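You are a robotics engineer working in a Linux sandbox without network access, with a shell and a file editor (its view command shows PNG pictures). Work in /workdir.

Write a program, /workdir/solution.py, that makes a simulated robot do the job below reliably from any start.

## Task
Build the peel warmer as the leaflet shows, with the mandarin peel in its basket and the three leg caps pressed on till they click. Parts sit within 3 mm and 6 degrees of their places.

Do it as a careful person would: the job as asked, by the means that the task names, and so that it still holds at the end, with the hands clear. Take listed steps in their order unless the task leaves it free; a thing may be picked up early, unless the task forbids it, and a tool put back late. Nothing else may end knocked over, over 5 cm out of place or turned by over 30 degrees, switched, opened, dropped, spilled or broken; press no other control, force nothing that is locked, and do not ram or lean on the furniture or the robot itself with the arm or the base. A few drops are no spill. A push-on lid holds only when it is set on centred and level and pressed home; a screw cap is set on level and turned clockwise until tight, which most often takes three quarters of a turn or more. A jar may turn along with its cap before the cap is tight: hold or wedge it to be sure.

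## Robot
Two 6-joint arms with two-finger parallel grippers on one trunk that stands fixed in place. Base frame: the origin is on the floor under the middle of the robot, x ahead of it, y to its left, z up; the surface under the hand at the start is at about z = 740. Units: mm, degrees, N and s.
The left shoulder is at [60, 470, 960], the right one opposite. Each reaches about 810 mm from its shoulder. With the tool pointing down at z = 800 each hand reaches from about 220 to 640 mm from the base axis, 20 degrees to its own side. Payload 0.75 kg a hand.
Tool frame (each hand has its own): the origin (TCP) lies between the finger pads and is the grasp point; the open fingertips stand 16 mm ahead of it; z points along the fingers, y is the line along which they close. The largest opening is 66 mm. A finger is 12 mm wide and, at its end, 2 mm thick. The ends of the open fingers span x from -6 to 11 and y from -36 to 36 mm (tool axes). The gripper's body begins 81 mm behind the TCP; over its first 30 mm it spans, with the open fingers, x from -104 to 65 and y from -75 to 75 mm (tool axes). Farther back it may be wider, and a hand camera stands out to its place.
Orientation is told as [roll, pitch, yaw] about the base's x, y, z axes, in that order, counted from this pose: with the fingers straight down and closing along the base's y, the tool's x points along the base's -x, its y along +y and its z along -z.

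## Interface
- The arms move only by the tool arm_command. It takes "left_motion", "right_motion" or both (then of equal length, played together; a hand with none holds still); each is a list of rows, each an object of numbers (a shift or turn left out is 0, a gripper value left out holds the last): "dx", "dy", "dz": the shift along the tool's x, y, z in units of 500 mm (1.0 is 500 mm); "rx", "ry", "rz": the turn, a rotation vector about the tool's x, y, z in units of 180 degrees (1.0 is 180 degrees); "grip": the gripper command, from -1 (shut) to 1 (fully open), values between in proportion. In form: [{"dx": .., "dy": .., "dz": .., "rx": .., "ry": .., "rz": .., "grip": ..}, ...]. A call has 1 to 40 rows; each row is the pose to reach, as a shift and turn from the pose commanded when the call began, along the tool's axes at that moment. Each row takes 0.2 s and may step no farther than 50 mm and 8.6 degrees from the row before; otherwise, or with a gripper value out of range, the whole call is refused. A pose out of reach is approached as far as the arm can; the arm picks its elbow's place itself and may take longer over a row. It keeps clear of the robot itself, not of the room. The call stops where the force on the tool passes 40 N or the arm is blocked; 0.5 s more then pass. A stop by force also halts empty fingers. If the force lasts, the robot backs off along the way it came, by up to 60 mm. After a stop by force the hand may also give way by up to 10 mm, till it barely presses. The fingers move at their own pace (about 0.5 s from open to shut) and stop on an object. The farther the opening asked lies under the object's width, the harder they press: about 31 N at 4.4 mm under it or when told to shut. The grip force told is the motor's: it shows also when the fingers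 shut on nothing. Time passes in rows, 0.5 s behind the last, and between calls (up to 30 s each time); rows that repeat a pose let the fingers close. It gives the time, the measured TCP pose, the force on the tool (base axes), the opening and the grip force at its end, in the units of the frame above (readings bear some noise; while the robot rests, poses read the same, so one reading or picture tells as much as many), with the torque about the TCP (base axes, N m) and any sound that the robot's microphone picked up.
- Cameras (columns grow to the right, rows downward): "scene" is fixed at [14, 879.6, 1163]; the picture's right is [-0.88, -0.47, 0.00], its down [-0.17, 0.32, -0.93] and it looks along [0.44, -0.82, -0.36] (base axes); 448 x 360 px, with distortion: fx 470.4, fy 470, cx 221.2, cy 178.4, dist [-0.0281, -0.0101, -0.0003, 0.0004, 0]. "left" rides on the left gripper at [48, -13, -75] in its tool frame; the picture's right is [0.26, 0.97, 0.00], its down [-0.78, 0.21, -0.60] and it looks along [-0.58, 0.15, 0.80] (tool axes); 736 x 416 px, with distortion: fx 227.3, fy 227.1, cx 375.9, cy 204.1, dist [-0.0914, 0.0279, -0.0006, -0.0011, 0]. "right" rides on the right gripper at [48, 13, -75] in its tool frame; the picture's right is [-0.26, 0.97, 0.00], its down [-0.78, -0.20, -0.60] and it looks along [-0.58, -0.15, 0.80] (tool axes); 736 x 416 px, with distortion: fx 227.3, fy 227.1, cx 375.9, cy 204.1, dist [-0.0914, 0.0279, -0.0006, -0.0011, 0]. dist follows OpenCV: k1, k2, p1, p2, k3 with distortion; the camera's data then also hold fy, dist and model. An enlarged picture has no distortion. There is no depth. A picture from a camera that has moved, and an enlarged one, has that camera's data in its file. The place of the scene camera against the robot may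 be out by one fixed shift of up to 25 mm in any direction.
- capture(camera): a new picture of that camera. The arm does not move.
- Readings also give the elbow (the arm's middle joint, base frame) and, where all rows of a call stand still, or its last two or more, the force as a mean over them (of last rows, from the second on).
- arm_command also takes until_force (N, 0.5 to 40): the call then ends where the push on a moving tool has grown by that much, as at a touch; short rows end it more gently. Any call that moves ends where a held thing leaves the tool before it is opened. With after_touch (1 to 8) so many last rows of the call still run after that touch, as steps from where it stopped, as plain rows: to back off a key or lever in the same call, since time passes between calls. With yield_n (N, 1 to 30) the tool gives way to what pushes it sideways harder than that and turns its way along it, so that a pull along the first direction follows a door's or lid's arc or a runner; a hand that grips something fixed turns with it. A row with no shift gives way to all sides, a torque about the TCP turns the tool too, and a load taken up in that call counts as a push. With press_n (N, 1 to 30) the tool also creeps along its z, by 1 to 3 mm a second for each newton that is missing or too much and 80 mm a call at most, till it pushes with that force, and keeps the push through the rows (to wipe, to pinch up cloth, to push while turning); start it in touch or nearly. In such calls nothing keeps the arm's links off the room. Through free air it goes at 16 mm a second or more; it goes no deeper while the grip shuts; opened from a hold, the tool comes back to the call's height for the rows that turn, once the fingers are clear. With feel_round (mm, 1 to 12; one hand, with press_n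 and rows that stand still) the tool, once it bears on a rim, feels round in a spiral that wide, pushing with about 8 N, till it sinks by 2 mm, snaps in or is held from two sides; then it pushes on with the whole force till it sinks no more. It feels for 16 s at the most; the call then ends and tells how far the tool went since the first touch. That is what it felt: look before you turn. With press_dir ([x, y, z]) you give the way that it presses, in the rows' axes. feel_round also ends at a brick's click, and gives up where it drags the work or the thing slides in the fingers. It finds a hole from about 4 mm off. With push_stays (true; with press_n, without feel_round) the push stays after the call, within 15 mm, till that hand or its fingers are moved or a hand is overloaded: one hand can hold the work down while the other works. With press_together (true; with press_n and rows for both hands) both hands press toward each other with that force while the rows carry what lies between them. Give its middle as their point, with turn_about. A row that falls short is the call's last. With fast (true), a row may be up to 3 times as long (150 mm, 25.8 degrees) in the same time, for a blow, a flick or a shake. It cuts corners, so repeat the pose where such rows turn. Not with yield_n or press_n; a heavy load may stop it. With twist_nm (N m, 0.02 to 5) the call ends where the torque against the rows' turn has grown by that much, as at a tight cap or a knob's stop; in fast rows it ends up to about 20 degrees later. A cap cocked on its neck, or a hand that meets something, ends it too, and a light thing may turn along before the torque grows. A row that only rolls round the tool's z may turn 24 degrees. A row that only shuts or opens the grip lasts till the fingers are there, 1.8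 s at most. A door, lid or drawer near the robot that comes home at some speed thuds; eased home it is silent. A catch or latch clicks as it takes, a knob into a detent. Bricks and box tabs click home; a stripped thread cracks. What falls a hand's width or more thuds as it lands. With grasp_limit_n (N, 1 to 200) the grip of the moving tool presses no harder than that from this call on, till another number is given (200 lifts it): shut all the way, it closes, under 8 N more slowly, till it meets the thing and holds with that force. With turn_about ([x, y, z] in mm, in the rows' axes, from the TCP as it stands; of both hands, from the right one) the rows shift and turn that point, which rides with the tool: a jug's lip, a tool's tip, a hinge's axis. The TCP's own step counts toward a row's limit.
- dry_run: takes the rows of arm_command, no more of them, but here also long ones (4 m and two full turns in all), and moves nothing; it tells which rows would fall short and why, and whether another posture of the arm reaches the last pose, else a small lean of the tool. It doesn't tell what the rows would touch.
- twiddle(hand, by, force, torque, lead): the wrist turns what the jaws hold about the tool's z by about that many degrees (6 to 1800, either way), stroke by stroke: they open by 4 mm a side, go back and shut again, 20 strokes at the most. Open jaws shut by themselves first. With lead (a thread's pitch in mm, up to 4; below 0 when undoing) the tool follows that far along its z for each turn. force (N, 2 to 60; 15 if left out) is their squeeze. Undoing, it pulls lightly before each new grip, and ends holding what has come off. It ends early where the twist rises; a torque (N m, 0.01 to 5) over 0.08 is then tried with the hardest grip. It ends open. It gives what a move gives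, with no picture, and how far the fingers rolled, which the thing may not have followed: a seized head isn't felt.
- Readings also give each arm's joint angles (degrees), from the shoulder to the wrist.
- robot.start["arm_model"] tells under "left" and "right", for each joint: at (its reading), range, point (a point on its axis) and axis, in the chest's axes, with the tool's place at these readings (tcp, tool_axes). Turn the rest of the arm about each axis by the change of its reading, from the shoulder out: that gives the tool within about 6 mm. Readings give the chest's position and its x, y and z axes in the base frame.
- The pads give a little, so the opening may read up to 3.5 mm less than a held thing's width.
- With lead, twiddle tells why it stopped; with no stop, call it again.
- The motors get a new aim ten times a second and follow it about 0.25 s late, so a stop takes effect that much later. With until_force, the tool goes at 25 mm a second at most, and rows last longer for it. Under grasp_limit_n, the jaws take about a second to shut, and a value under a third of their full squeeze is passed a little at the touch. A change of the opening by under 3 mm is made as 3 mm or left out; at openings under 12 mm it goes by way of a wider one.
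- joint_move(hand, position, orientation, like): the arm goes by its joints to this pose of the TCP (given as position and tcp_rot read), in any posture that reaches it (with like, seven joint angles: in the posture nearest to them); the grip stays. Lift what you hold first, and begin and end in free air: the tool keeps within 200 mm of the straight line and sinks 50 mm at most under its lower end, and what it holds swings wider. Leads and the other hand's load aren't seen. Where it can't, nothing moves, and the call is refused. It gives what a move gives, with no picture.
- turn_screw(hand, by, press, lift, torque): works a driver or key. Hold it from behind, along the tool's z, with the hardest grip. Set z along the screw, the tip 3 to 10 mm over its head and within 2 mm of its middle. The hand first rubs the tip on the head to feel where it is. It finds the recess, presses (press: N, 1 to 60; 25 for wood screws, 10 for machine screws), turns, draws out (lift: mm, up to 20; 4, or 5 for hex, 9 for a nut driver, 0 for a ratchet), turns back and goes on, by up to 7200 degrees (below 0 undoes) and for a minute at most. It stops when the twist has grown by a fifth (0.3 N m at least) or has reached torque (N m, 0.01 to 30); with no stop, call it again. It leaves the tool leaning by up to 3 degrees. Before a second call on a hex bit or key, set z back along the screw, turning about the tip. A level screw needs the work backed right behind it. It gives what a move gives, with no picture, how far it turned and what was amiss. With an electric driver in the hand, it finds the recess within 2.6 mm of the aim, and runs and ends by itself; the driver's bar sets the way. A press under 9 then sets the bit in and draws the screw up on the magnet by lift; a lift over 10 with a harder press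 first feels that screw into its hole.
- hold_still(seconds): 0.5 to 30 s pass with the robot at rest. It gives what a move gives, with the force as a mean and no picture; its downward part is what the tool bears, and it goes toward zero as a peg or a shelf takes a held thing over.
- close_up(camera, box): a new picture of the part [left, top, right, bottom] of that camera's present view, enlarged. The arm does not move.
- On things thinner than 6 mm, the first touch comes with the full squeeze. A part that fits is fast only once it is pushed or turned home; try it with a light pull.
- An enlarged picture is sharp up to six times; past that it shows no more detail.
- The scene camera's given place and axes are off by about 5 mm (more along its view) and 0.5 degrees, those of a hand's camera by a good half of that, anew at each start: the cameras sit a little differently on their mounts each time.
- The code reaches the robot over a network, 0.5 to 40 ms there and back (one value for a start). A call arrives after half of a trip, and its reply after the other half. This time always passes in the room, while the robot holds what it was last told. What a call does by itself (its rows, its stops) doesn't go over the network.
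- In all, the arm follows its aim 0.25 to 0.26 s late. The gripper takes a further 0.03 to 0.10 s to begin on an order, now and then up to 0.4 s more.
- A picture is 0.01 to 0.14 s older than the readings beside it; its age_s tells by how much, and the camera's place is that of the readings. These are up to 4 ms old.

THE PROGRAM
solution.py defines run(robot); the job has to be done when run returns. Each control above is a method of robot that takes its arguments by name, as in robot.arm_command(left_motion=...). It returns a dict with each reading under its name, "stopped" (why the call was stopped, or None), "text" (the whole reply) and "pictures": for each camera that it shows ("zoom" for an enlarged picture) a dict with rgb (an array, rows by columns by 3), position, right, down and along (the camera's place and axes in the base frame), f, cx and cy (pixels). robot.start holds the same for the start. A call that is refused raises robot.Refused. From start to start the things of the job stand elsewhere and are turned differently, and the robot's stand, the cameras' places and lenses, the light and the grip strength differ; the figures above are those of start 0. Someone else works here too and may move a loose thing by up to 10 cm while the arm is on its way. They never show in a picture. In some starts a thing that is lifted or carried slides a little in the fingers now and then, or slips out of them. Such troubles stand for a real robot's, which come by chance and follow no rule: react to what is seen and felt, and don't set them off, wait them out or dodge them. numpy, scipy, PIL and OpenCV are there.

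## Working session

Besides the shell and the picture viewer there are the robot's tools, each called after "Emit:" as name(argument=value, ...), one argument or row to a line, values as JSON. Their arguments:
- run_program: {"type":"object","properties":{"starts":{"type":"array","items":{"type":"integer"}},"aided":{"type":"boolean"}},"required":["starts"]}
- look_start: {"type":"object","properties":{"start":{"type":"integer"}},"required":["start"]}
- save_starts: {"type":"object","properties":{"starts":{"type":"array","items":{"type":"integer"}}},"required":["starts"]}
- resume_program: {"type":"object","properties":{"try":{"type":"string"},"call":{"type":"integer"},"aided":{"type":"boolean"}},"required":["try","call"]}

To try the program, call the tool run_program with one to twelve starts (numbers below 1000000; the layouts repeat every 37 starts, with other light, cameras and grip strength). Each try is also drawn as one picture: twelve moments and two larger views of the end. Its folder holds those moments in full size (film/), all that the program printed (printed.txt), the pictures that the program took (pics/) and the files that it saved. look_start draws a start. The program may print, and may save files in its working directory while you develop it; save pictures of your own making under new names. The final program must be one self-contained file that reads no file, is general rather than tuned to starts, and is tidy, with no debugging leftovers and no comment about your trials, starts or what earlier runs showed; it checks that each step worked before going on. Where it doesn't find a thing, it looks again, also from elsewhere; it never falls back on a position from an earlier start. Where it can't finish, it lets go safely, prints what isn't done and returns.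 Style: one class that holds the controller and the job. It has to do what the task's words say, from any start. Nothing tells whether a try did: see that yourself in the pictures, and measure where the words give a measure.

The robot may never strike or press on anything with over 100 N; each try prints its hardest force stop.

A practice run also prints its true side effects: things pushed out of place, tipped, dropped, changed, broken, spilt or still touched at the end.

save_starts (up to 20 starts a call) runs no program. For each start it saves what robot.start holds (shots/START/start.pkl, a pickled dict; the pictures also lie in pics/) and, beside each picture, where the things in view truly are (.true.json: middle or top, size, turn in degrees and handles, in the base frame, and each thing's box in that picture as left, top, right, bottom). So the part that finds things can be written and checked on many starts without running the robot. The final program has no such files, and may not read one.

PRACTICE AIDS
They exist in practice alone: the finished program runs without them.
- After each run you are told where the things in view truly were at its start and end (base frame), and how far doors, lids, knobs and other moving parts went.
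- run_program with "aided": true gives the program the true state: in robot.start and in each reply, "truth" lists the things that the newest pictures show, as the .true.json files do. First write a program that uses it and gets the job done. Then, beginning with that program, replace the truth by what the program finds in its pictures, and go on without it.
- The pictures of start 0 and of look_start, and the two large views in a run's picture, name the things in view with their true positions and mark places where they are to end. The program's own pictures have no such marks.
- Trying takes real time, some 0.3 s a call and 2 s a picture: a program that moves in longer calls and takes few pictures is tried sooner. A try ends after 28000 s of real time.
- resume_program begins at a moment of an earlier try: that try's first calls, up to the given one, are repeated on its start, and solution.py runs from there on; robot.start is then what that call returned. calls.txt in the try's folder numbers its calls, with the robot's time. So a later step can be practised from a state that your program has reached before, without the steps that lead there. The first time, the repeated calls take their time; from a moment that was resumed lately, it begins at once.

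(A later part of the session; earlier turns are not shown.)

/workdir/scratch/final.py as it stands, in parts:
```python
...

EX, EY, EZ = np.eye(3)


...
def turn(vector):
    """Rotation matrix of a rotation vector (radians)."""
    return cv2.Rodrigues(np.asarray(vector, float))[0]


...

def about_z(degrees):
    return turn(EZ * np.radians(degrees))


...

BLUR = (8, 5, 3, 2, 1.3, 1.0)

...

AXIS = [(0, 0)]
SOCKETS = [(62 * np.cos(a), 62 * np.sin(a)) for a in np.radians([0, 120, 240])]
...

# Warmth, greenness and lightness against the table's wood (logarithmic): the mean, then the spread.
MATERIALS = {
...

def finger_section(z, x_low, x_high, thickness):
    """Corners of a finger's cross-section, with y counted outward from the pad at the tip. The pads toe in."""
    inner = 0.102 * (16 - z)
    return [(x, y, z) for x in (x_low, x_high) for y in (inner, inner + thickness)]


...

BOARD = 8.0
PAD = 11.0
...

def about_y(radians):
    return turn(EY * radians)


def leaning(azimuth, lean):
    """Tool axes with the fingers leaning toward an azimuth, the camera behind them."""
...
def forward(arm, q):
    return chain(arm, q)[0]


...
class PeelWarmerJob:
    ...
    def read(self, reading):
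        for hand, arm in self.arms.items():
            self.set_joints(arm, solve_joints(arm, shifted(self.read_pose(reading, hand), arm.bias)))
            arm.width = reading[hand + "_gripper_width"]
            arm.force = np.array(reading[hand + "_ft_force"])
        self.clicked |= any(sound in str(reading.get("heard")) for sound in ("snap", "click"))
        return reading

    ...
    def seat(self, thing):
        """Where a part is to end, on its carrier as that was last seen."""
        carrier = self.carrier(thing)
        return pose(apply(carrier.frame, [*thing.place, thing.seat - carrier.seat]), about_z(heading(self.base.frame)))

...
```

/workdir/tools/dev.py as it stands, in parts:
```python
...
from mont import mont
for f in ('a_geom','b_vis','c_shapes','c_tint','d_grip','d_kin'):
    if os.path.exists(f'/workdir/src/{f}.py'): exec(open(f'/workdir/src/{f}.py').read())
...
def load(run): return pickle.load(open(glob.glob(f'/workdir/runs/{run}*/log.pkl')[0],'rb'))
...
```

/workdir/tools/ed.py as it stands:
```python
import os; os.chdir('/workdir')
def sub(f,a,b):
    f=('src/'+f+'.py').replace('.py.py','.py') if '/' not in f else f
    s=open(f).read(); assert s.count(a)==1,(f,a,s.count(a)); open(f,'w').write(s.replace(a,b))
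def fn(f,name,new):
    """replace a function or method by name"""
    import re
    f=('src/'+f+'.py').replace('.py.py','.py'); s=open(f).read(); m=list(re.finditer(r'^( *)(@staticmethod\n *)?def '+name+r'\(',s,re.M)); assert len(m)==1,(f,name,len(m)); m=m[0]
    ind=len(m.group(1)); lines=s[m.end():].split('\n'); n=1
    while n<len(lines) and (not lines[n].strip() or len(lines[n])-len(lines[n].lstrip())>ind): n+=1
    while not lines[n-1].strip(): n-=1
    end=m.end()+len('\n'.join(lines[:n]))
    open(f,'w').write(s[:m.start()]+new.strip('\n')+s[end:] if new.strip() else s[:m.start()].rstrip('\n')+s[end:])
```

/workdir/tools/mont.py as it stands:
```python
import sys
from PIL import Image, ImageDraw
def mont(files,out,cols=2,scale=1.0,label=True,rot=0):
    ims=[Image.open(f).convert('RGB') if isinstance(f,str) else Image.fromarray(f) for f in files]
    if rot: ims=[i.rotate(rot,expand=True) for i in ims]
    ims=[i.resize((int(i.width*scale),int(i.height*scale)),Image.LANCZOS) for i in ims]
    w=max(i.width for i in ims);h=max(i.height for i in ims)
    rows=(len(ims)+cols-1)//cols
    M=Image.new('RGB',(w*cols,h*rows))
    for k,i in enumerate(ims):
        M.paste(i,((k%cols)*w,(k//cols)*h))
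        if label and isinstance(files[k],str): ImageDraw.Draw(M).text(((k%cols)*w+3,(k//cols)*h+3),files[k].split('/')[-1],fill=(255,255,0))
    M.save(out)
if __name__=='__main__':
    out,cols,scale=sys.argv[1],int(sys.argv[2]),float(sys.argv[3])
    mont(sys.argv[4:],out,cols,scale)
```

```bash
cd /workdir && cat > scratch/e1.py <<'E'
exec(open('/workdir/tools/ed.py').read())
s=open('src/d_kin.py').read()
a=s.index('BOARD = 8.0'); b=s.index('\n\ndef about_y')
new_job='''BOARD = 8.0  # thickness of the boards that the parts come on
CELL = 2.0  # size of a cell of the table's map
GRID = np.stack(np.meshgrid(np.arange(200, 800, CELL), np.arange(-800, 800, CELL), [0], indexing="ij"), -1)[:, :, 0]
SEARCH_AREA = GRID[20:250:10, 85:-85:10].reshape(-1, 3)
FOUND = 0.4  # share of a part's edges that a picture has to show
FAINT = ("chimney", "peel")  # parts with weak or ragged edges
ROLLERS = ("holder", "tealight", "cap")  # parts that may be laid on their side
# Bearings and slopes from which to look at a part, and sideways shifts with which to try a seat.
LOOKS = ((0, 0.55), (45, 0.7), (-45, 0.7), (0, 0.3), (0, 0.9), (80, 0.5), (-80, 0.5))
SEARCH_PATTERN = ((0, 0), (0, 0), (1.3, 0.8), (-1.3, 0.8), (0, -1.5), (0, 2.7), (-2.3, -1.4), (2.3, -1.4))
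'''
new_arm='''

# ---- The arms

HANDS = ("left", "right")
CAMERA_PLACES = {"left": (48.25, -12.8, -74.6), "right": (48.25, 12.8, -74.6)}
PAD = 11.0  # how far ahead of the TCP the pads hold a part
PLATFORM_EDGE = (140, 0, -125)  # from the shoulder
TOOL_DOWN = np.diag([-1.0, 1.0, -1.0])
JOINT_LOW = np.radians([-150, -60, 8, -168, 8, -168])
JOINT_HIGH = np.radians([150, 78, 150, 168, 120, 168])
STIFFNESS = 1000 * np.degrees([3.0, 4.5, 4.0, 2.0, 2.0, 2.0])  # N mm a radian
# How far the tool may miss when a joint turns back through its play, backward and forward.
REVERSAL_ERROR = np.array([[0.4, 1.6, 1.3, 0.25, 0.25, 0.0], [0.4, 0.0, 1.3, 0.25, 0.25, 0.0]])
# An arm's trim holds its joints' offsets and sags and its camera's shift and turn.
TRIM_SPREAD = np.r_[[3.0] * 6, 0.1, 0.15, 0.4, 0.4, [3.5] * 3, [0.4] * 3]
SIGHTING_SPREAD = np.r_[[0.3] * 3, np.radians([0.12] * 3)]
'''
open('src/d_kin.py','w').write(new_arm+s[b:])
fn('d_kin','about_y','')
sub('a_geom','def about_z(','''def about_y(radians):
    return turn(EY * radians)


def about_z(''')
sub('a_geom','EX, EY, EZ = np.eye(3)\n',new_job+'\n\n# ---- Geometry\n\nEX, EY, EZ = np.eye(3)\n')
sub('b_vis','BLUR = (8, 5, 3, 2, 1.3, 1.0)','# ---- Fitting solids to pictures\n\nBLUR = (8, 5, 3, 2, 1.3, 1.0)  # pixels')
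sub('c_shapes','AXIS = [(0, 0)]','# ---- The kit\n\nAXIS = [(0, 0)]')
sub('c_tint','# Warmth,','\n# ---- Finding parts in pictures\n\n# Warmth,')
sub('d_grip','def finger_section(','# ---- The gripper\n\ndef finger_section(')
E
python3 scratch/e1.py; sed -i 's|^s=re.sub(r.\\n+((?:#.*$|s=re.sub(r"(?<!----)(\\n+)((?:# ---- [^\\n]*\\n\\n)?(?:#[^\\n]*\\n)*(?:def\|class) )",lambda m:"\\n\\n\\n"+m.group(2),s); s=re.sub(r"\\n+(# ---- [^\\n]*)\\n+(?=(def )?)",lambda m:"\\n\\n\\n"+m.group(1)+"\\n\\n"+("\\n" if m.group(2) else ""),s)|' tools/final.py; python3 tools/final.py solution.py; sed -n 8,40p solution.py; grep -n -B3 -A4 "^# ----" solution.py | cut -c1-110 | sed -n 8,70p; python3 -c "
import runpy; m=runpy.run_path('solution.py'); print(len(m))"
```

```text
1865 lines
from itertools import product
from types import SimpleNamespace as Record

import cv2
import numpy as np
from scipy.ndimage import distance_transform_edt
from scipy.optimize import least_squares
from scipy.spatial import ConvexHull
from scipy.spatial.transform import Rotation

BOARD = 8.0  # thickness of the boards that the parts come on
CELL = 2.0  # size of a cell of the table's map
GRID = np.stack(np.meshgrid(np.arange(200, 800, CELL), np.arange(-800, 800, CELL), [0], indexing="ij"), -1)[:, :, 0]
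SEARCH_AREA = GRID[20:250:10, 85:-85:10].reshape(-1, 3)
FOUND = 0.4  # share of a part's edges that a picture has to show
FAINT = ("chimney", "peel")  # parts with weak or ragged edges
ROLLERS = ("holder", "tealight", "cap")  # parts that may be laid on their side
# Bearings and slopes from which to look at a part, and sideways shifts with which to try a seat.
LOOKS = ((0, 0.55), (45, 0.7), (-45, 0.7), (0, 0.3), (0, 0.9), (80, 0.5), (-80, 0.5))
SEARCH_PATTERN = ((0, 0), (0, 0), (1.3, 0.8), (-1.3, 0.8), (0, -1.5), (0, 2.7), (-2.3, -1.4), (2.3, -1.4))


# ---- Geometry

EX, EY, EZ = np.eye(3)


def unit(v):
    v = np.asarray(v, float)
    return v / np.maximum(np.linalg.norm(v, axis=-1, keepdims=True), 1e-9)


def turn(vector):
34-
--
98-    return frame @ pose(rotation=about_z(120 * np.round(heading(inverse(frame) @ other) / 120)))
99-
100-
101:# ---- Fitting solids to pictures
102-
103-BLUR = (8, 5, 3, 2, 1.3, 1.0)  # pixels
104-
105-
--
386-    return [frame for _, frame in sorted(results, key=lambda r: -r[0])[:keep]]
387-
388-
389:# ---- The kit
390-
391-AXIS = [(0, 0)]
392-SOCKETS = [(62 * np.cos(a), 62 * np.sin(a)) for a in np.radians([0, 120, 240])]
393-SHAPES = {
--
441-}
442-
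443-
444:# ---- Finding parts in pictures
445-
446-# Warmth, greenness and lightness against the table's wood (logarithmic): the mean, then the spread.
447-MATERIALS = {
448-    "wood": ((-0.02, 0.0, -0.05), (0.12, 0.03, 0.3)),
--
607-    return max(resting, key=merit, default=None)
608-
609-
610:# ---- The gripper
611-
612-
613-def finger_section(z, x_low, x_high, thickness):
614-    """Corners of a finger's cross-section, with y counted outward from the pad at the tip. The pads toe i
--
686-    return np.where((beneath * np.sign(dr)).sum(axis=1) < 0, -distance, distance)
687-
688-
689:# ---- The arms
690-
691-HANDS = ("left", "right")
692-CAMERA_PLACES = {"left": (48.25, -12.8, -74.6), "right": (48.25, 12.8, -74.6)}
693-PAD = 11.0  # how far ahead of the TCP the pads hold a part
132
```

Emit:
run_program(
  starts=[47,48,49,50,51,52,53,54,55,56,57,58],
)

```text
start 47: the program ran to its end; ended at 1055 s after 942 calls; force stops 0; side effects: none; picture: runs/039_start47/film.png
truly, at the start (base frame, mm): peel warmer base middle [499.0, 71.0, 755.0], turned -90.0 degrees; tealight holder middle [351.0, 179.0, 754.0], turned 90.0 degrees; tealight middle [381.0, 486.0, 756.0], turned 91.0 degrees; glass chimney middle [308.0, 437.0, 774.0], turned -149.0 degrees; brass leg middle [401.0, 214.0, 807.0], turned -89.0 degrees; brass leg middle [466.0, 215.0, 807.0], turned -89.0 degrees; brass leg middle [531.0, 216.0, 807.0], turned -89.0 degrees; pot ring middle [472.0, 375.0, 759.0], turned -89.0 degrees; copper pot middle [508.0, -109.0, 776.0], turned -89.0 degrees; steeping basket middle [592.0, -221.0, 770.0], turned -76.0 degrees; mandarin peel middle [397.0, -327.0, 758.0], turned -9.0 degrees; copper lid middle [296.0, -261.0, 764.0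], turned -8.0 degrees; leg cap middle [297.0, -111.0, 757.0], turned 0.0 degrees; leg cap middle [365.0, -182.0, 757.0], turned -132.0 degrees; leg cap middle [372.0, -253.0, 757.0], turned 157.0 degrees; peel warmer parts board middle [435.0, -203.0, 744.0], turned -89.0 degrees
truly, at the end (base frame, mm): peel warmer base middle [499.0, 71.0, 755.0], turned -90.0 degrees; tealight holder middle [499.0, 71.0, 758.0], turned 7.0 degrees; tealight middle [499.0, 71.0, 767.0], turned -26.0 degrees; glass chimney middle [498.0, 72.0, 778.0], turned 68.0 degrees; brass leg middle [561.0, 72.0, 811.0], turned 179.0 degrees; brass leg middle [469.0, 17.0, 811.0], turned -111.0 degrees; brass leg middle [468.0, 125.0, 811.0], turned -98.0 degrees; pot ring middle [495.0, 63.0, 856.0], turned 150.0 degrees; copper pot middle [498.0, 70.0, 850.0], turned -127.0 degrees; steeping basket middle [499.0, 70.0, 866.0], turned -90.0 degrees; copper lid middle [500.0, 69.0, 897.0], turned -93.0 degrees; leg cap middle [561.0, 72.0, 869.0], turned 87.0 degrees; leg cap middle [468.0, 125.0, 869.0], turned -42.0 degrees; leg cap middle [469.0, 17.0, 869.0], turned -107.0 degrees; peel warmer parts board middle [419.0, 329.0, 753.0], turned -89.0 degrees; peel warmer parts board middle [435.0, -203.0, 744.0], turned -89.0 degrees
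leg cap: it is not where it was
The peel warmer is built.

start 48: the program ran to its end; ended at 1278 s after 1082 calls; force stops 0; side effects: none; picture: runs/039_start48/film.png
truly, at the start (base frame, mm): peel warmer base middle [497.0, 17.0, 755.0], turned -97.0 degrees; tealight holder middle [317.0, 141.0, 754.0], turned 91.0 degrees; tealight middle [334.0, 295.0, 756.0], turned 26.0 degrees; glass chimney middle [355.0, 402.0, 774.0], turned 38.0 degrees; brass leg middle [412.0, 170.0, 807.0], turned -87.0 degrees; brass leg middle [477.0, 173.0, 807.0], turned -87.0 degrees; brass leg middle [542.0, 177.0, 807.0], turned -87.0 degrees; pot ring middle [478.0, 334.0, 759.0], turned -87.0 degrees; copper pot middle [516.0, -155.0, 776.0], turned -89.0 degrees; steeping basket middle [579.0, -274.0, 772.0], turned 176.0 degrees; mandarin peel middle [373.0, -337.0, 758.0], turned -157.0 degrees; copper lid middle [413.0, -228.0, 764.0], turned -89.0 degrees; leg cap middle [388.0, -123.0, 757.0], turned 168.0 degrees; leg cap middle [450.0, -309.0, 757.0], turned 155.0 degrees; leg cap middle [344.0, -99.0, 757.0], turned 83.0 degrees; peel warmer parts board middle [426.0, 286.0, 753.0], turned -87.0 degrees
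truly, at the end (base frame, mm): peel warmer base middle [497.0, 17.0, 755.0], turned -97.0 degrees; tealight holder middle [497.0, 17.0, 758.0], turned -1.0 degrees; tealight middle [498.0, 17.0, 767.0], turned -65.0 degrees; glass chimney middle [497.0, 17.0, 778.0], turned 79.0 degrees; brass leg middle [559.0, 10.0, 811.0], turned -177.0 degrees; brass leg middle [460.0, -33.0, 812.0], turned -86.0 degrees; brass leg middle [473.0, 74.0, 811.0], turned -87.0 degrees; pot ring middle [492.0, 9.0, 856.0], turned 143.0 degrees; copper pot middle [498.0, 16.0, 850.0], turned -122.0 degrees; steeping basket middle [498.0, 14.0, 866.0], turned 120.0 degrees; mandarin peel middle [498.0, 13.0, 855.0], turned -10.0 degrees; copper lid middle [498.0, 14.0, 897.0], turned -159.0 degrees; leg cap middle [473.0, 74.0, 869.0], turned 148.0 degrees; leg cap middle [460.0, -33.0, 869.0], turned 88.0 degrees; leg cap middle [559.0, 10.0, 869.0], turned 137.0 degrees; peel warmer parts board middle [426.0, 286.0, 753.0], turned -87.0 degrees
tealight holder: stopped in row 11 (left hand): the held thing left the tool; the commanded pose is now the measured one
mandarin peel: it cannot be seated as it lies in the fingers
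mandarin peel: the arm does not get there
The peel warmer is built.

start 49: the program ran to its end; ended at 1069 s after 983 calls; force stops 0; side effects: none; picture: runs/039_start49/film.png
truly, at the start (base frame, mm): peel warmer base middle [482.0, 60.0, 755.0], turned -92.0 degrees; tealight holder middle [339.0, 169.0, 752.0], turned 43.0 degrees; tealight middle [284.0, 457.0, 754.0], turned 172.0 degrees; glass chimney middle [325.0, 324.0, 774.0], turned 113.0 degrees; brass leg middle [415.0, 215.0, 807.0], turned -90.0 degrees; brass leg middle [480.0, 215.0, 807.0], turned -90.0 degrees; brass leg middle [545.0, 215.0, 807.0], turned -90.0 degrees; pot ring middle [489.0, 375.0, 759.0], turned -90.0 degrees; copper pot middle [513.0, -111.0, 776.0], turned -91.0 degrees; steeping basket middle [562.0, -244.0, 772.0], turned -177.0 degrees; mandarin peel middle [456.0, -343.0, 758.0], turned -57.0 degrees; copper lid middle [408.0, -181.0, 764.0], turned -91.0 degrees; leg cap middle [409.0, -104.0, 757.0], turned -13.0 degrees; leg cap middle [363.0, -243.0, 757.0], turned -163.0 degrees; leg cap middle [310.0, -275.0, 757.0], turned -28.0 degrees; peel warmer parts board middle [435.0, -201.0, 744.0], turned -91.0 degrees
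truly, at the end (base frame, mm): peel warmer base middle [482.0, 60.0, 755.0], turned -92.0 degrees; tealight holder middle [483.0, 59.0, 758.0], turned 109.0 degrees; tealight middle [482.0, 59.0, 767.0], turned 0.0 degrees; glass chimney middle [483.0, 59.0, 778.0], turned -6.0 degrees; brass leg middle [545.0, 57.0, 812.0], turned 174.0 degrees; brass leg middle [449.0, 7.0, 812.0], turned -111.0 degrees; brass leg middle [453.0, 115.0, 811.0], turned -103.0 degrees; pot ring middle [492.0, 60.0, 856.0], turned -92.0 degrees; copper pot middle [482.0, 60.0, 850.0], turned -6.0 degrees; steeping basket middle [482.0, 59.0, 867.0], turned -84.0 degrees; copper lid middle [481.0, 59.0, 898.0], turned 3.0 degrees; leg cap middle [449.0, 7.0, 869.0], turned 39.0 degrees; leg cap middle [453.0, 115.0, 869.0], turned -67.0 degrees; leg cap middle [545.0, 57.0, 869.0], turned 120.0 degrees; peel warmer parts board middle [435.0, 330.0, 753.0], turned -90.0 degrees; peel warmer parts board middle [435.0, -201.0, 744.0], turned -91.0 degrees
The peel warmer is built.

start 50: the program ran to its end; ended at 983 s after 892 calls; force stops 0; side effects: none; picture: runs/039_start50/film.png
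truly, at the start (base frame, mm): peel warmer base middle [511.0, -29.0, 755.0], turned -88.0 degrees; tealight holder middle [381.0, 273.0, 754.0], turned 27.0 degrees; tealight middle [497.0, 392.0, 756.0], turned 87.0 degrees; glass chimney middle [394.0, 372.0, 774.0], turned 67.0 degrees; brass leg middle [452.0, 130.0, 807.0], turned -94.0 degrees; brass leg middle [517.0, 125.0, 807.0], turned -94.0 degrees; brass leg middle [581.0, 121.0, 807.0], turned -94.0 degrees; pot ring middle [536.0, 285.0, 759.0], turned -94.0 degrees; copper pot middle [578.0, -219.0, 776.0], turned 8.0 degrees; steeping basket middle [556.0, -394.0, 772.0], turned 5.0 degrees; mandarin peel middle [431.0, -163.0, 758.0], turned -77.0 degrees; copper lid middle [345.0, -172.0, 764.0], turned 101.0 degrees; leg cap middle [353.0, -429.0, 757.0], turned 10.0 degrees; leg cap middle [530.0, -307.0, 757.0], turned -39.0 degrees; leg cap middle [384.0, -244.0, 757.0], turned 138.0 degrees; peel warmer parts board middle [485.0, -300.0, 744.0], turned -90.0 degrees
truly, at the end (base frame, mm): peel warmer base middle [511.0, -29.0, 755.0], turned -88.0 degrees; tealight holder middle [511.0, -28.0, 758.0], turned -68.0 degrees; tealight middle [510.0, -28.0, 767.0], turned 139.0 degrees; glass chimney middle [511.0, -29.0, 778.0], turned 108.0 degrees; brass leg middle [573.0, -27.0, 811.0], turned -131.0 degrees; brass leg middle [481.0, -83.0, 811.0], turned -176.0 degrees; brass leg middle [478.0, 24.0, 811.0], turned -113.0 degrees; pot ring middle [506.0, -37.0, 856.0], turned 151.0 degrees; copper pot middle [509.0, -30.0, 850.0], turned 12.0 degrees; steeping basket middle [510.0, -29.0, 866.0], turned 115.0 degrees; copper lid middle [510.0, -28.0, 897.0], turned 175.0 degrees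; leg cap middle [573.0, -27.0, 869.0], turned -68.0 degrees; leg cap middle [481.0, -83.0, 869.0], turned -110.0 degrees; leg cap middle [478.0, 24.0, 869.0], turned 79.0 degrees; peel warmer parts board middle [485.0, -300.0, 744.0], turned -90.0 degrees; peel warmer parts board middle [479.0, 243.0, 753.0], turned -94.0 degrees
The peel warmer is built.

start 51: the program ran to its end; ended at 959 s after 865 calls; force stops 0; side effects: none; picture: runs/039_start51/film.png
truly, at the start (base frame, mm): peel warmer base middle [509.0, 15.0, 755.0], turned -87.0 degrees; tealight holder middle [329.0, 139.0, 751.0], turned 29.0 degrees; tealight middle [335.0, 236.0, 755.0], turned 48.0 degrees; glass chimney middle [414.0, 428.0, 774.0], turned -115.0 degrees; brass leg middle [465.0, 165.0, 807.0], turned -90.0 degrees; brass leg middle [530.0, 165.0, 807.0], turned -90.0 degrees; brass leg middle [595.0, 165.0, 807.0], turned -90.0 degrees; pot ring middle [539.0, 325.0, 759.0], turned -90.0 degrees; copper pot middle [562.0, -157.0, 776.0], turned -92.0 degrees; steeping basket middle [601.0, -274.0, 772.0], turned 95.0 degrees; mandarin peel middle [439.0, -116.0, 758.0], turned -19.0 degrees; copper lid middle [439.0, -195.0, 764.0], turned 83.0 degrees; leg cap middle [370.0, -217.0, 757.0], turned 168.0 degrees; leg cap middle [415.0, -381.0, 757.0], turned 128.0 degrees; leg cap middle [399.0, -323.0, 757.0], turned 37.0 degrees; peel warmer parts board middle [484.0, -247.0, 744.0], turned -92.0 degrees
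truly, at the end (base frame, mm): peel warmer base middle [509.0, 15.0, 755.0], turned -87.0 degrees; tealight holder middle [510.0, 15.0, 758.0], turned 152.0 degrees; tealight middle [510.0, 15.0, 767.0], turned -180.0 degrees; glass chimney middle [509.0, 16.0, 778.0], turned -87.0 degrees; brass leg middle [571.0, 19.0, 811.0], turned 155.0 degrees; brass leg middle [482.0, -40.0, 812.0], turned -126.0 degrees; brass leg middle [475.0, 67.0, 812.0], turned -97.0 degrees; pot ring middle [505.0, 7.0, 856.0], turned 154.0 degrees; copper pot middle [509.0, 15.0, 850.0], turned -65.0 degrees; steeping basket middle [509.0, 15.0, 867.0], turned -153.0 degrees; mandarin peel middle [509.0, 16.0, 855.0], turned -82.0 degrees; copper lid middle [509.0, 15.0, 898.0], turned 15.0 degrees; leg cap middle [571.0, 19.0, 869.0], turned -91.0 degrees; leg cap middle [482.0, -40.0, 869.0], turned 72.0 degrees; leg cap middle [475.0, 67.0, 869.0], turned -21.0 degrees; peel warmer parts board middle [485.0, 280.0, 753.0], turned -90.0 degrees
The peel warmer is built.

start 52: the program ran to its end; ended at 1014 s after 897 calls; force stops 0; side effects: none; picture: runs/039_start52/film.png
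truly, at the start (base frame, mm): peel warmer base middle [485.0, 13.0, 755.0], turned -94.0 degrees; tealight holder middle [313.0, 142.0, 754.0], turned 26.0 degrees; tealight middle [284.0, 421.0, 754.0], turned -147.0 degrees; glass chimney middle [356.0, 318.0, 774.0], turned 104.0 degrees; brass leg middle [415.0, 165.0, 807.0], turned -90.0 degrees; brass leg middle [480.0, 165.0, 807.0], turned -90.0 degrees; brass leg middle [545.0, 165.0, 807.0], turned -90.0 degrees; pot ring middle [489.0, 325.0, 759.0], turned -90.0 degrees; copper pot middle [506.0, -202.0, 776.0], turned -95.0 degrees; steeping basket middle [522.0, -380.0, 772.0], turned -123.0 degrees; mandarin peel middle [391.0, -364.0, 758.0], turned 73.0 degrees; copper lid middle [397.0, -264.0, 764.0], turned -95.0 degrees; leg cap middle [310.0, -240.0, 757.0], turned -152.0 degrees; leg cap middle [435.0, -147.0, 757.0], turned -38.0 degrees; leg cap middle [316.0, -301.0, 757.0], turned 51.0 degrees; peel warmer parts board middle [423.0, -287.0, 744.0], turned -95.0 degrees
truly, at the end (base frame, mm): peel warmer base middle [485.0, 13.0, 755.0], turned -94.0 degrees; tealight holder middle [485.0, 13.0, 758.0], turned -53.0 degrees; tealight middle [484.0, 13.0, 767.0], turned 34.0 degrees; glass chimney middle [485.0, 12.0, 778.0], turned -9.0 degrees; brass leg middle [547.0, 8.0, 812.0], turned 158.0 degrees; brass leg middle [450.0, -38.0, 812.0], turned 170.0 degrees; brass leg middle [458.0, 69.0, 812.0], turned -107.0 degrees; pot ring middle [480.0, 5.0, 856.0], turned 145.0 degrees; copper pot middle [485.0, 13.0, 850.0], turned -5.0 degrees; steeping basket middle [484.0, 13.0, 867.0], turned 135.0 degrees; copper lid middle [484.0, 13.0, 898.0], turned -172.0 degrees; leg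 cap middle [547.0, 8.0, 869.0], turned 131.0 degrees; leg cap middle [450.0, -38.0, 869.0], turned 83.0 degrees; leg cap middle [458.0, 69.0, 869.0], turned -7.0 degrees; peel warmer parts board middle [423.0, -287.0, 744.0], turned -95.0 degrees; peel warmer parts board middle [435.0, 280.0, 753.0], turned -90.0 degrees
The peel warmer is built.

start 53: the program ran to its end; ended at 1025 s after 922 calls; force stops 0; side effects: none; picture: runs/039_start53/film.png
truly, at the start (base frame, mm): peel warmer base middle [471.0, 11.0, 755.0], turned -91.0 degrees; tealight holder middle [316.0, 179.0, 754.0], turned -56.0 degrees; tealight middle [374.0, 424.0, 756.0], turned -24.0 degrees; glass chimney middle [287.0, 391.0, 774.0], turned 51.0 degrees; brass leg middle [412.0, 168.0, 807.0], turned -90.0 degrees; brass leg middle [477.0, 168.0, 807.0], turned -90.0 degrees; brass leg middle [542.0, 168.0, 807.0], turned -90.0 degrees; pot ring middle [486.0, 328.0, 759.0], turned -90.0 degrees; copper pot middle [520.0, -149.0, 776.0], turned 91.0 degrees; steeping basket middle [571.0, -309.0, 772.0], turned 55.0 degrees; mandarin peel middle [316.0, -223.0, 758.0], turned -132.0 degrees; copper lid middle [380.0, -414.0, 763.0], turned -45.0 degrees; leg cap middle [472.0, -249.0, 757.0], turned -13.0 degrees; leg cap middle [389.0, -264.0, 757.0], turned -67.0 degrees; leg cap middle [370.0, -138.0, 757.0], turned -166.0 degrees; peel warmer parts board middle [434.0, -252.0, 744.0], turned -92.0 degrees
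truly, at the end (base frame, mm): peel warmer base middle [471.0, 11.0, 755.0], turned -91.0 degrees; tealight holder middle [472.0, 11.0, 758.0], turned -117.0 degrees; tealight middle [472.0, 10.0, 767.0], turned 45.0 degrees; glass chimney middle [471.0, 11.0, 778.0], turned 97.0 degrees; brass leg middle [534.0, 10.0, 812.0], turned 161.0 degrees; brass leg middle [439.0, -42.0, 812.0], turned 161.0 degrees; brass leg middle [442.0, 65.0, 811.0], turned -104.0 degrees; pot ring middle [466.0, 3.0, 856.0], turned 148.0 degrees; copper pot middle [471.0, 10.0, 850.0], turned 65.0 degrees; steeping basket middle [471.0, 11.0, 867.0], turned -174.0 degrees; copper lid middle [471.0, 10.0, 898.0], turned 82.0 degrees; leg cap middle [439.0, -42.0, 869.0], turned -3.0 degrees; leg cap middle [442.0, 66.0, 869.0], turned 27.0 degrees; leg cap middle [534.0, 10.0, 869.0], turned -143.0 degrees; peel warmer parts board middle [432.0, 283.0, 753.0], turned -90.0 degrees; peel warmer parts board middle [434.0, -252.0, 744.0], turned -92.0 degrees
The peel warmer is built.

start 54: the program ran to its end; ended at 1091 s after 963 calls; force stops 0; side effects: none; picture: runs/039_start54/film.png
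truly, at the start (base frame, mm): peel warmer base middle [535.0, -35.0, 755.0], turned -90.0 degrees; tealight holder middle [331.0, 197.0, 752.0], turned -4.0 degrees; tealight middle [423.0, 212.0, 756.0], turned -69.0 degrees; glass chimney middle [353.0, 367.0, 774.0], turned 69.0 degrees; brass leg middle [467.0, 137.0, 807.0], turned -88.0 degrees; brass leg middle [532.0, 140.0, 807.0], turned -88.0 degrees; brass leg middle [597.0, 142.0, 807.0], turned -88.0 degrees; pot ring middle [536.0, 300.0, 759.0], turned -88.0 degrees; copper pot middle [561.0, -209.0, 776.0], turned -91.0 degrees; steeping basket middle [576.0, -400.0, 772.0], turned -146.0 degrees; mandarin peel middle [479.0, -296.0, 758.0], turned -1.0 degrees; copper lid middle [356.0, -207.0, 764.0], turned -63.0 degrees; leg cap middle [485.0, -205.0, 757.0], turned 133.0 degrees; leg cap middle [321.0, -369.0, 749.0], turned -83.0 degrees; leg cap middle [485.0, -394.0, 757.0], turned 153.0 degrees; peel warmer parts board middle [483.0, 253.0, 753.0], turned -88.0 degrees
truly, at the end (base frame, mm): peel warmer base middle [535.0, -35.0, 755.0], turned -90.0 degrees; tealight holder middle [534.0, -35.0, 758.0], turned 114.0 degrees; tealight middle [535.0, -35.0, 767.0], turned -11.0 degrees; glass chimney middle [535.0, -36.0, 778.0], turned 117.0 degrees; brass leg middle [597.0, -35.0, 812.0], turned -88.0 degrees; brass leg middle [504.0, -89.0, 812.0], turned -173.0 degrees; brass leg middle [504.0, 19.0, 811.0], turned -99.0 degrees; pot ring middle [530.0, -43.0, 856.0], turned 150.0 degrees; copper pot middle [535.0, -35.0, 850.0], turned -104.0 degrees; steeping basket middle [534.0, -35.0, 867.0], turned -26.0 degrees; copper lid middle [534.0, -34.0, 898.0], turned 22.0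 degrees; leg cap middle [504.0, -89.0, 869.0], turned 170.0 degrees; leg cap middle [597.0, -35.0, 869.0], turned 106.0 degrees; leg cap middle [504.0, 19.0, 869.0], turned -112.0 degrees; peel warmer parts board middle [485.0, -299.0, 744.0], turned -91.0 degrees; peel warmer parts board middle [483.0, 251.0, 753.0], turned -88.0 degrees
leg cap: not seated yet
The peel warmer is built.

start 55: the program ran to its end; ended at 966 s after 885 calls; force stops 0; side effects: none; picture: runs/039_start55/film.png
truly, at the start (base frame, mm): peel warmer base middle [461.0, 61.0, 755.0], turned -95.0 degrees; tealight holder middle [308.0, 347.0, 754.0], turned -117.0 degrees; tealight middle [412.0, 276.0, 756.0], turned -83.0 degrees; glass chimney middle [367.0, 456.0, 774.0], turned -81.0 degrees; brass leg middle [414.0, 234.0, 807.0], turned -90.0 degrees; brass leg middle [479.0, 234.0, 807.0], turned -90.0 degrees; brass leg middle [544.0, 234.0, 807.0], turned -90.0 degrees; pot ring middle [488.0, 394.0, 759.0], turned -90.0 degrees; copper pot middle [509.0, -139.0, 776.0], turned -93.0 degrees; steeping basket middle [528.0, -289.0, 772.0], turned 84.0 degrees; mandarin peel middle [285.0, -342.0, 758.0], turned -94.0 degrees; copper lid middle [403.0, -206.0, 764.0], turned -93.0 degrees; leg cap middle [320.0, -249.0, 757.0], turned 99.0 degrees; leg cap middle [435.0, -363.0, 757.0], turned 169.0 degrees; leg cap middle [376.0, -99.0, 757.0], turned -73.0 degrees; peel warmer parts board middle [430.0, -228.0, 744.0], turned -93.0 degrees
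truly, at the end (base frame, mm): peel warmer base middle [461.0, 61.0, 755.0], turned -95.0 degrees; tealight holder middle [461.0, 61.0, 758.0], turned -15.0 degrees; tealight middle [461.0, 60.0, 767.0], turned -28.0 degrees; glass chimney middle [460.0, 61.0, 778.0], turned 141.0 degrees; brass leg middle [522.0, 55.0, 812.0], turned -124.0 degrees; brass leg middle [424.0, 10.0, 812.0], turned -122.0 degrees; brass leg middle [434.0, 117.0, 812.0], turned -109.0 degrees; pot ring middle [455.0, 53.0, 856.0], turned 145.0 degrees; copper pot middle [460.0, 61.0, 850.0], turned -2.0 degrees; steeping basket middle [461.0, 62.0, 867.0], turned -175.0 degrees; copper lid middle [461.0, 61.0, 898.0], turned 10.0 degrees; leg cap middle [522.0, 55.0, 869.0], turned 22.0 degrees; leg cap middle [424.0, 10.0, 869.0], turned 116.0 degrees; leg cap middle [434.0, 117.0, 869.0], turned -78.0 degrees; peel warmer parts board middle [434.0, 349.0, 753.0], turned -90.0 degrees; peel warmer parts board middle [430.0, -228.0, 744.0], turned -93.0 degrees
The peel warmer is built.

start 56: the program ran to its end; ended at 980 s after 872 calls; force stops 0; side effects: none; picture: runs/039_start56/film.png
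truly, at the start (base frame, mm): peel warmer base middle [485.0, -85.0, 755.0], turned -90.0 degrees; tealight holder middle [357.0, 215.0, 754.0], turned -123.0 degrees; tealight middle [367.0, 140.0, 756.0], turned 166.0 degrees; glass chimney middle [363.0, 320.0, 774.0], turned -95.0 degrees; brass leg middle [413.0, 61.0, 807.0], turned -91.0 degrees; brass leg middle [478.0, 59.0, 807.0], turned -91.0 degrees; brass leg middle [543.0, 58.0, 807.0], turned -91.0 degrees; pot ring middle [491.0, 219.0, 759.0], turned -91.0 degrees; copper pot middle [510.0, -258.0, 776.0], turned -90.0 degrees; steeping basket middle [591.0, -460.0, 771.0], turned -12.0 degrees; mandarin peel middle [482.0, -496.0, 758.0], turned 109.0 degrees; copper lid middle [407.0, -330.0, 764.0], turned -90.0 degrees; leg cap middle [454.0, -403.0, 757.0], turned -120.0 degrees; leg cap middle [302.0, -338.0, 757.0], turned -118.0 degrees; leg cap middle [319.0, -502.0, 757.0], turned 145.0 degrees; peel warmer parts board middle [436.0, 175.0, 753.0], turned -91.0 degrees
truly, at the end (base frame, mm): peel warmer base middle [485.0, -85.0, 755.0], turned -90.0 degrees; tealight holder middle [485.0, -85.0, 758.0], turned 142.0 degrees; tealight middle [484.0, -85.0, 767.0], turned 145.0 degrees; glass chimney middle [485.0, -85.0, 778.0], turned 171.0 degrees; brass leg middle [547.0, -85.0, 812.0], turned -111.0 degrees; brass leg middle [454.0, -139.0, 812.0], turned 175.0 degrees; brass leg middle [454.0, -31.0, 811.0], turned -101.0 degrees; pot ring middle [480.0, -93.0, 856.0], turned 150.0 degrees; copper pot middle [484.0, -86.0, 850.0], turned -63.0 degrees; steeping basket middle [485.0, -85.0, 867.0], turned 15.0 degrees; mandarin peel middle [486.0, -83.0, 855.0], turned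 179.0 degrees; copper lid middle [485.0, -85.0, 898.0], turned 31.0 degrees; leg cap middle [454.0, -139.0, 869.0], turned 170.0 degrees; leg cap middle [547.0, -84.0, 869.0], turned 161.0 degrees; leg cap middle [454.0, -31.0, 869.0], turned -81.0 degrees; peel warmer parts board middle [435.0, -350.0, 744.0], turned -90.0 degrees
tealight: it is not where it was
The peel warmer is built.

start 57: the program ran to its end; ended at 1123 s after 1013 calls; force stops 0; side effects: none; picture: runs/039_start57/film.png
truly, at the start (base frame, mm): peel warmer base middle [547.0, 23.0, 755.0], turned -93.0 degrees; tealight holder middle [380.0, 165.0, 754.0], turned -90.0 degrees; tealight middle [531.0, 220.0, 756.0], turned 40.0 degrees; glass chimney middle [327.0, 246.0, 772.0], turned 167.0 degrees; brass leg middle [465.0, 165.0, 807.0], turned -90.0 degrees; brass leg middle [530.0, 165.0, 807.0], turned -90.0 degrees; brass leg middle [595.0, 165.0, 807.0], turned -90.0 degrees; pot ring middle [539.0, 325.0, 759.0], turned -90.0 degrees; copper pot middle [563.0, -159.0, 776.0], turned -90.0 degrees; steeping basket middle [604.0, -376.0, 772.0], turned -64.0 degrees; mandarin peel middle [473.0, -317.0, 758.0], turned -135.0 degrees; copper lid middle [460.0, -232.0, 764.0], turned -90.0 degrees; leg cap middle [358.0, -281.0, 757.0], turned -115.0 degrees; leg cap middle [375.0, -104.0, 757.0], turned -124.0 degrees; leg cap middle [484.0, -159.0, 757.0], turned 57.0 degrees; peel warmer parts board middle [489.0, -252.0, 744.0], turned -90.0 degrees
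truly, at the end (base frame, mm): peel warmer base middle [547.0, 23.0, 755.0], turned -93.0 degrees; tealight holder middle [547.0, 24.0, 758.0], turned -177.0 degrees; tealight middle [547.0, 25.0, 767.0], turned 74.0 degrees; glass chimney middle [546.0, 24.0, 778.0], turned -101.0 degrees; brass leg middle [609.0, 21.0, 811.0], turned 159.0 degrees; brass leg middle [513.0, -29.0, 812.0], turned -147.0 degrees; brass leg middle [518.0, 79.0, 811.0], turned -90.0 degrees; pot ring middle [541.0, 15.0, 856.0], turned 147.0 degrees; copper pot middle [546.0, 23.0, 850.0], turned -10.0 degrees; steeping basket middle [547.0, 22.0, 867.0], turned 39.0 degrees; copper lid middle [547.0, 22.0, 898.0], turned 13.0 degrees; leg cap middle [609.0, 21.0, 869.0], turned 2.0 degrees; leg cap middle [518.0, 79.0, 869.0], turned -103.0 degrees; leg cap middle [513.0, -29.0, 869.0], turned 133.0 degrees; peel warmer parts board middle [485.0, 280.0, 753.0], turned -90.0 degrees; peel warmer parts board middle [489.0, -252.0, 744.0], turned -90.0 degrees
The peel warmer is built.

start 58: the program ran to its end; ended at 1050 s after 906 calls; force stops 0; side effects: warmer cap1 on the floor; picture: runs/039_start58/film.png
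truly, at the start (base frame, mm): peel warmer base middle [545.0, 19.0, 755.0], turned 3.0 degrees; tealight holder middle [397.0, 149.0, 754.0], turned 5.0 degrees; tealight middle [380.0, 245.0, 756.0], turned -90.0 degrees; glass chimney middle [359.0, 379.0, 774.0], turned -12.0 degrees; brass leg middle [465.0, 165.0, 807.0], turned -90.0 degrees; brass leg middle [530.0, 165.0, 807.0], turned -90.0 degrees; brass leg middle [595.0, 165.0, 807.0], turned -90.0 degrees; pot ring middle [539.0, 325.0, 759.0], turned -90.0 degrees; copper pot middle [560.0, -158.0, 776.0], turned -90.0 degrees; steeping basket middle [647.0, -290.0, 770.0], turned 36.0 degrees; mandarin peel middle [447.0, -122.0, 758.0], turned 131.0 degrees; copper lid middle [358.0, -373.0, 764.0], turned 158.0 degrees; leg cap middle [377.0, -207.0, 757.0], turned 75.0 degrees; leg cap middle [534.0, -382.0, 757.0], turned 20.0 degrees; leg cap middle [471.0, -311.0, 757.0], turned -132.0 degrees; peel warmer parts board middle [485.0, -250.0, 744.0], turned -90.0 degrees
truly, at the end (base frame, mm): peel warmer base middle [545.0, 19.0, 755.0], turned 3.0 degrees; tealight holder middle [546.0, 19.0, 758.0], turned -83.0 degrees; tealight middle [545.0, 20.0, 767.0], turned -9.0 degrees; glass chimney middle [545.0, 19.0, 778.0], turned 33.0 degrees; brass leg middle [600.0, -9.0, 812.0], turned 170.0 degrees; brass leg middle [493.0, -14.0, 811.0], turned -89.0 degrees; brass leg middle [542.0, 81.0, 811.0], turned -95.0 degrees; pot ring middle [537.0, 15.0, 856.0], turned 123.0 degrees; copper pot middle [544.0, 21.0, 850.0], turned -140.0 degrees; steeping basket middle [544.0, 20.0, 867.0], turned 81.0 degrees; copper lid middle [544.0, 19.0, 898.0], turned 93.0 degrees; leg cap middle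 [542.0, 81.0, 869.0], turned 178.0 degrees; leg cap middle [599.0, -9.0, 869.0], turned 163.0 degrees; peel warmer parts board middle [485.0, 280.0, 753.0], turned -90.0 degrees; peel warmer parts board middle [485.0, -250.0, 744.0], turned -90.0 degrees
The peel warmer is built.
```

View /workdir/runs/039_start58/film.png

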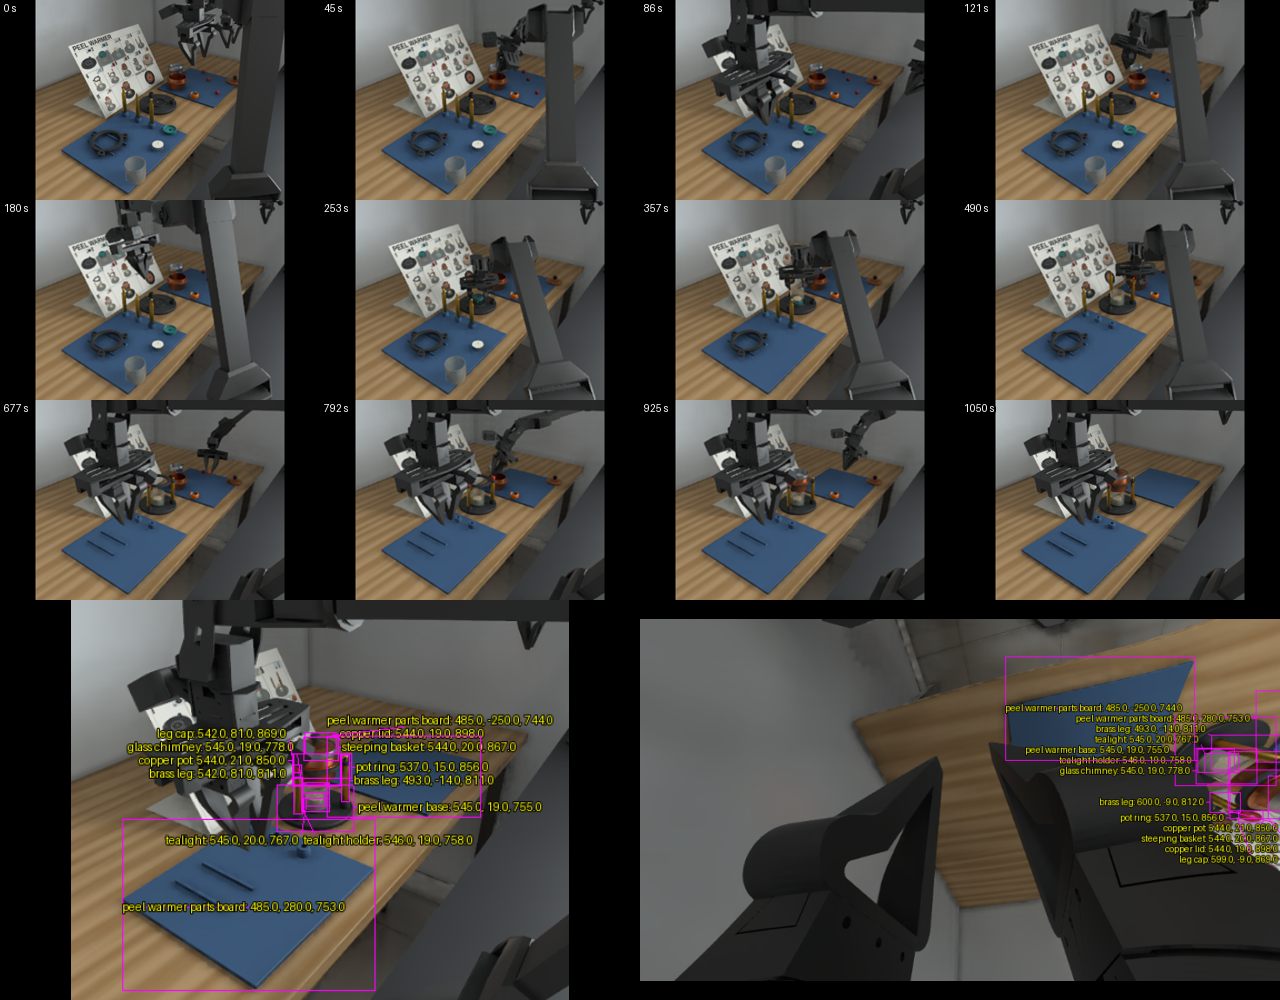

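```bash
cd /workdir/runs/039_start58 && ls | head; ls pics | wc -l; ls pics | tail -3; sed -n 600,606p calls.txt | cut -c1-300; grep -n -i "heard\|click\|snap\|thud" calls.txt | cut -c1-250 | head
```

```text
calls.txt
film
film.png
pics
printed.txt
solution.py
602
958_zoom.png
959_zoom.json
959_zoom.png
600 737.0 s close_up
601 737.4 s close_up
602 739.2 s arm_command
603 739.2 s close_up
604 739.2 s close_up
605 739.9 s close_up
606 741.1 s arm_command
```

```bash
cd /workdir && cat > scratch/q2.py <<'E'
import glob,json,sys,cv2,numpy as np
sys.path.insert(0,'/workdir/tools')
from mont import mont
run,lo,hi=sys.argv[1],int(sys.argv[2]),int(sys.argv[3])
fs=[f for f in sorted(glob.glob(f'/workdir/runs/{run}/pics/*.png')) if lo<=int(f.split('/')[-1][:3])<=hi]
print(len(fs)); print(json.load(open(fs[0][:-4]+'.json')).keys())
ims=[]
for f in fs:
    im=cv2.resize(cv2.imread(f)[...,::-1],(276,156),interpolation=cv2.INTER_AREA).copy(); cv2.putText(im,f.split('/')[-1][:3],(3,14),0,.5,(255,255,0),1); ims.append(im)
mont(ims,'/workdir/scratch/o.png',6)
E
python3 scratch/q2.py 039_start58 655 725
```

```text
11
dict_keys(['position', 'right', 'down', 'along', 'f', 'cx', 'cy', 'age_s'])
```

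View /workdir/scratch/o.png

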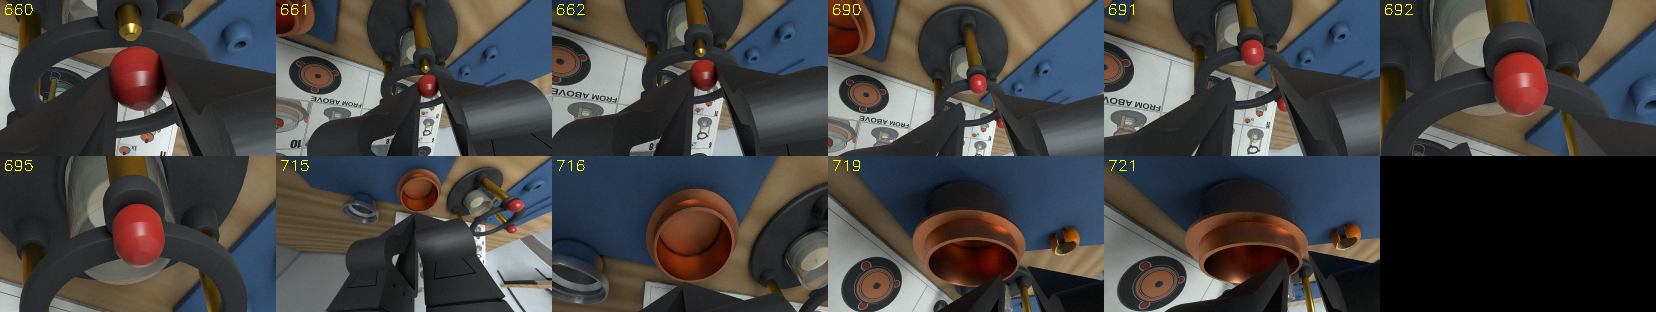

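```bash
cd /workdir && sed -i 's/(276,156)/(221,125)/; s/o.png.,6)/o.png'"'"',7)/' scratch/q2.py && python3 scratch/q2.py 039_start58 726 959
```

```text
73
dict_keys(['position', 'right', 'down', 'along', 'f', 'cx', 'cy', 'age_s'])
```

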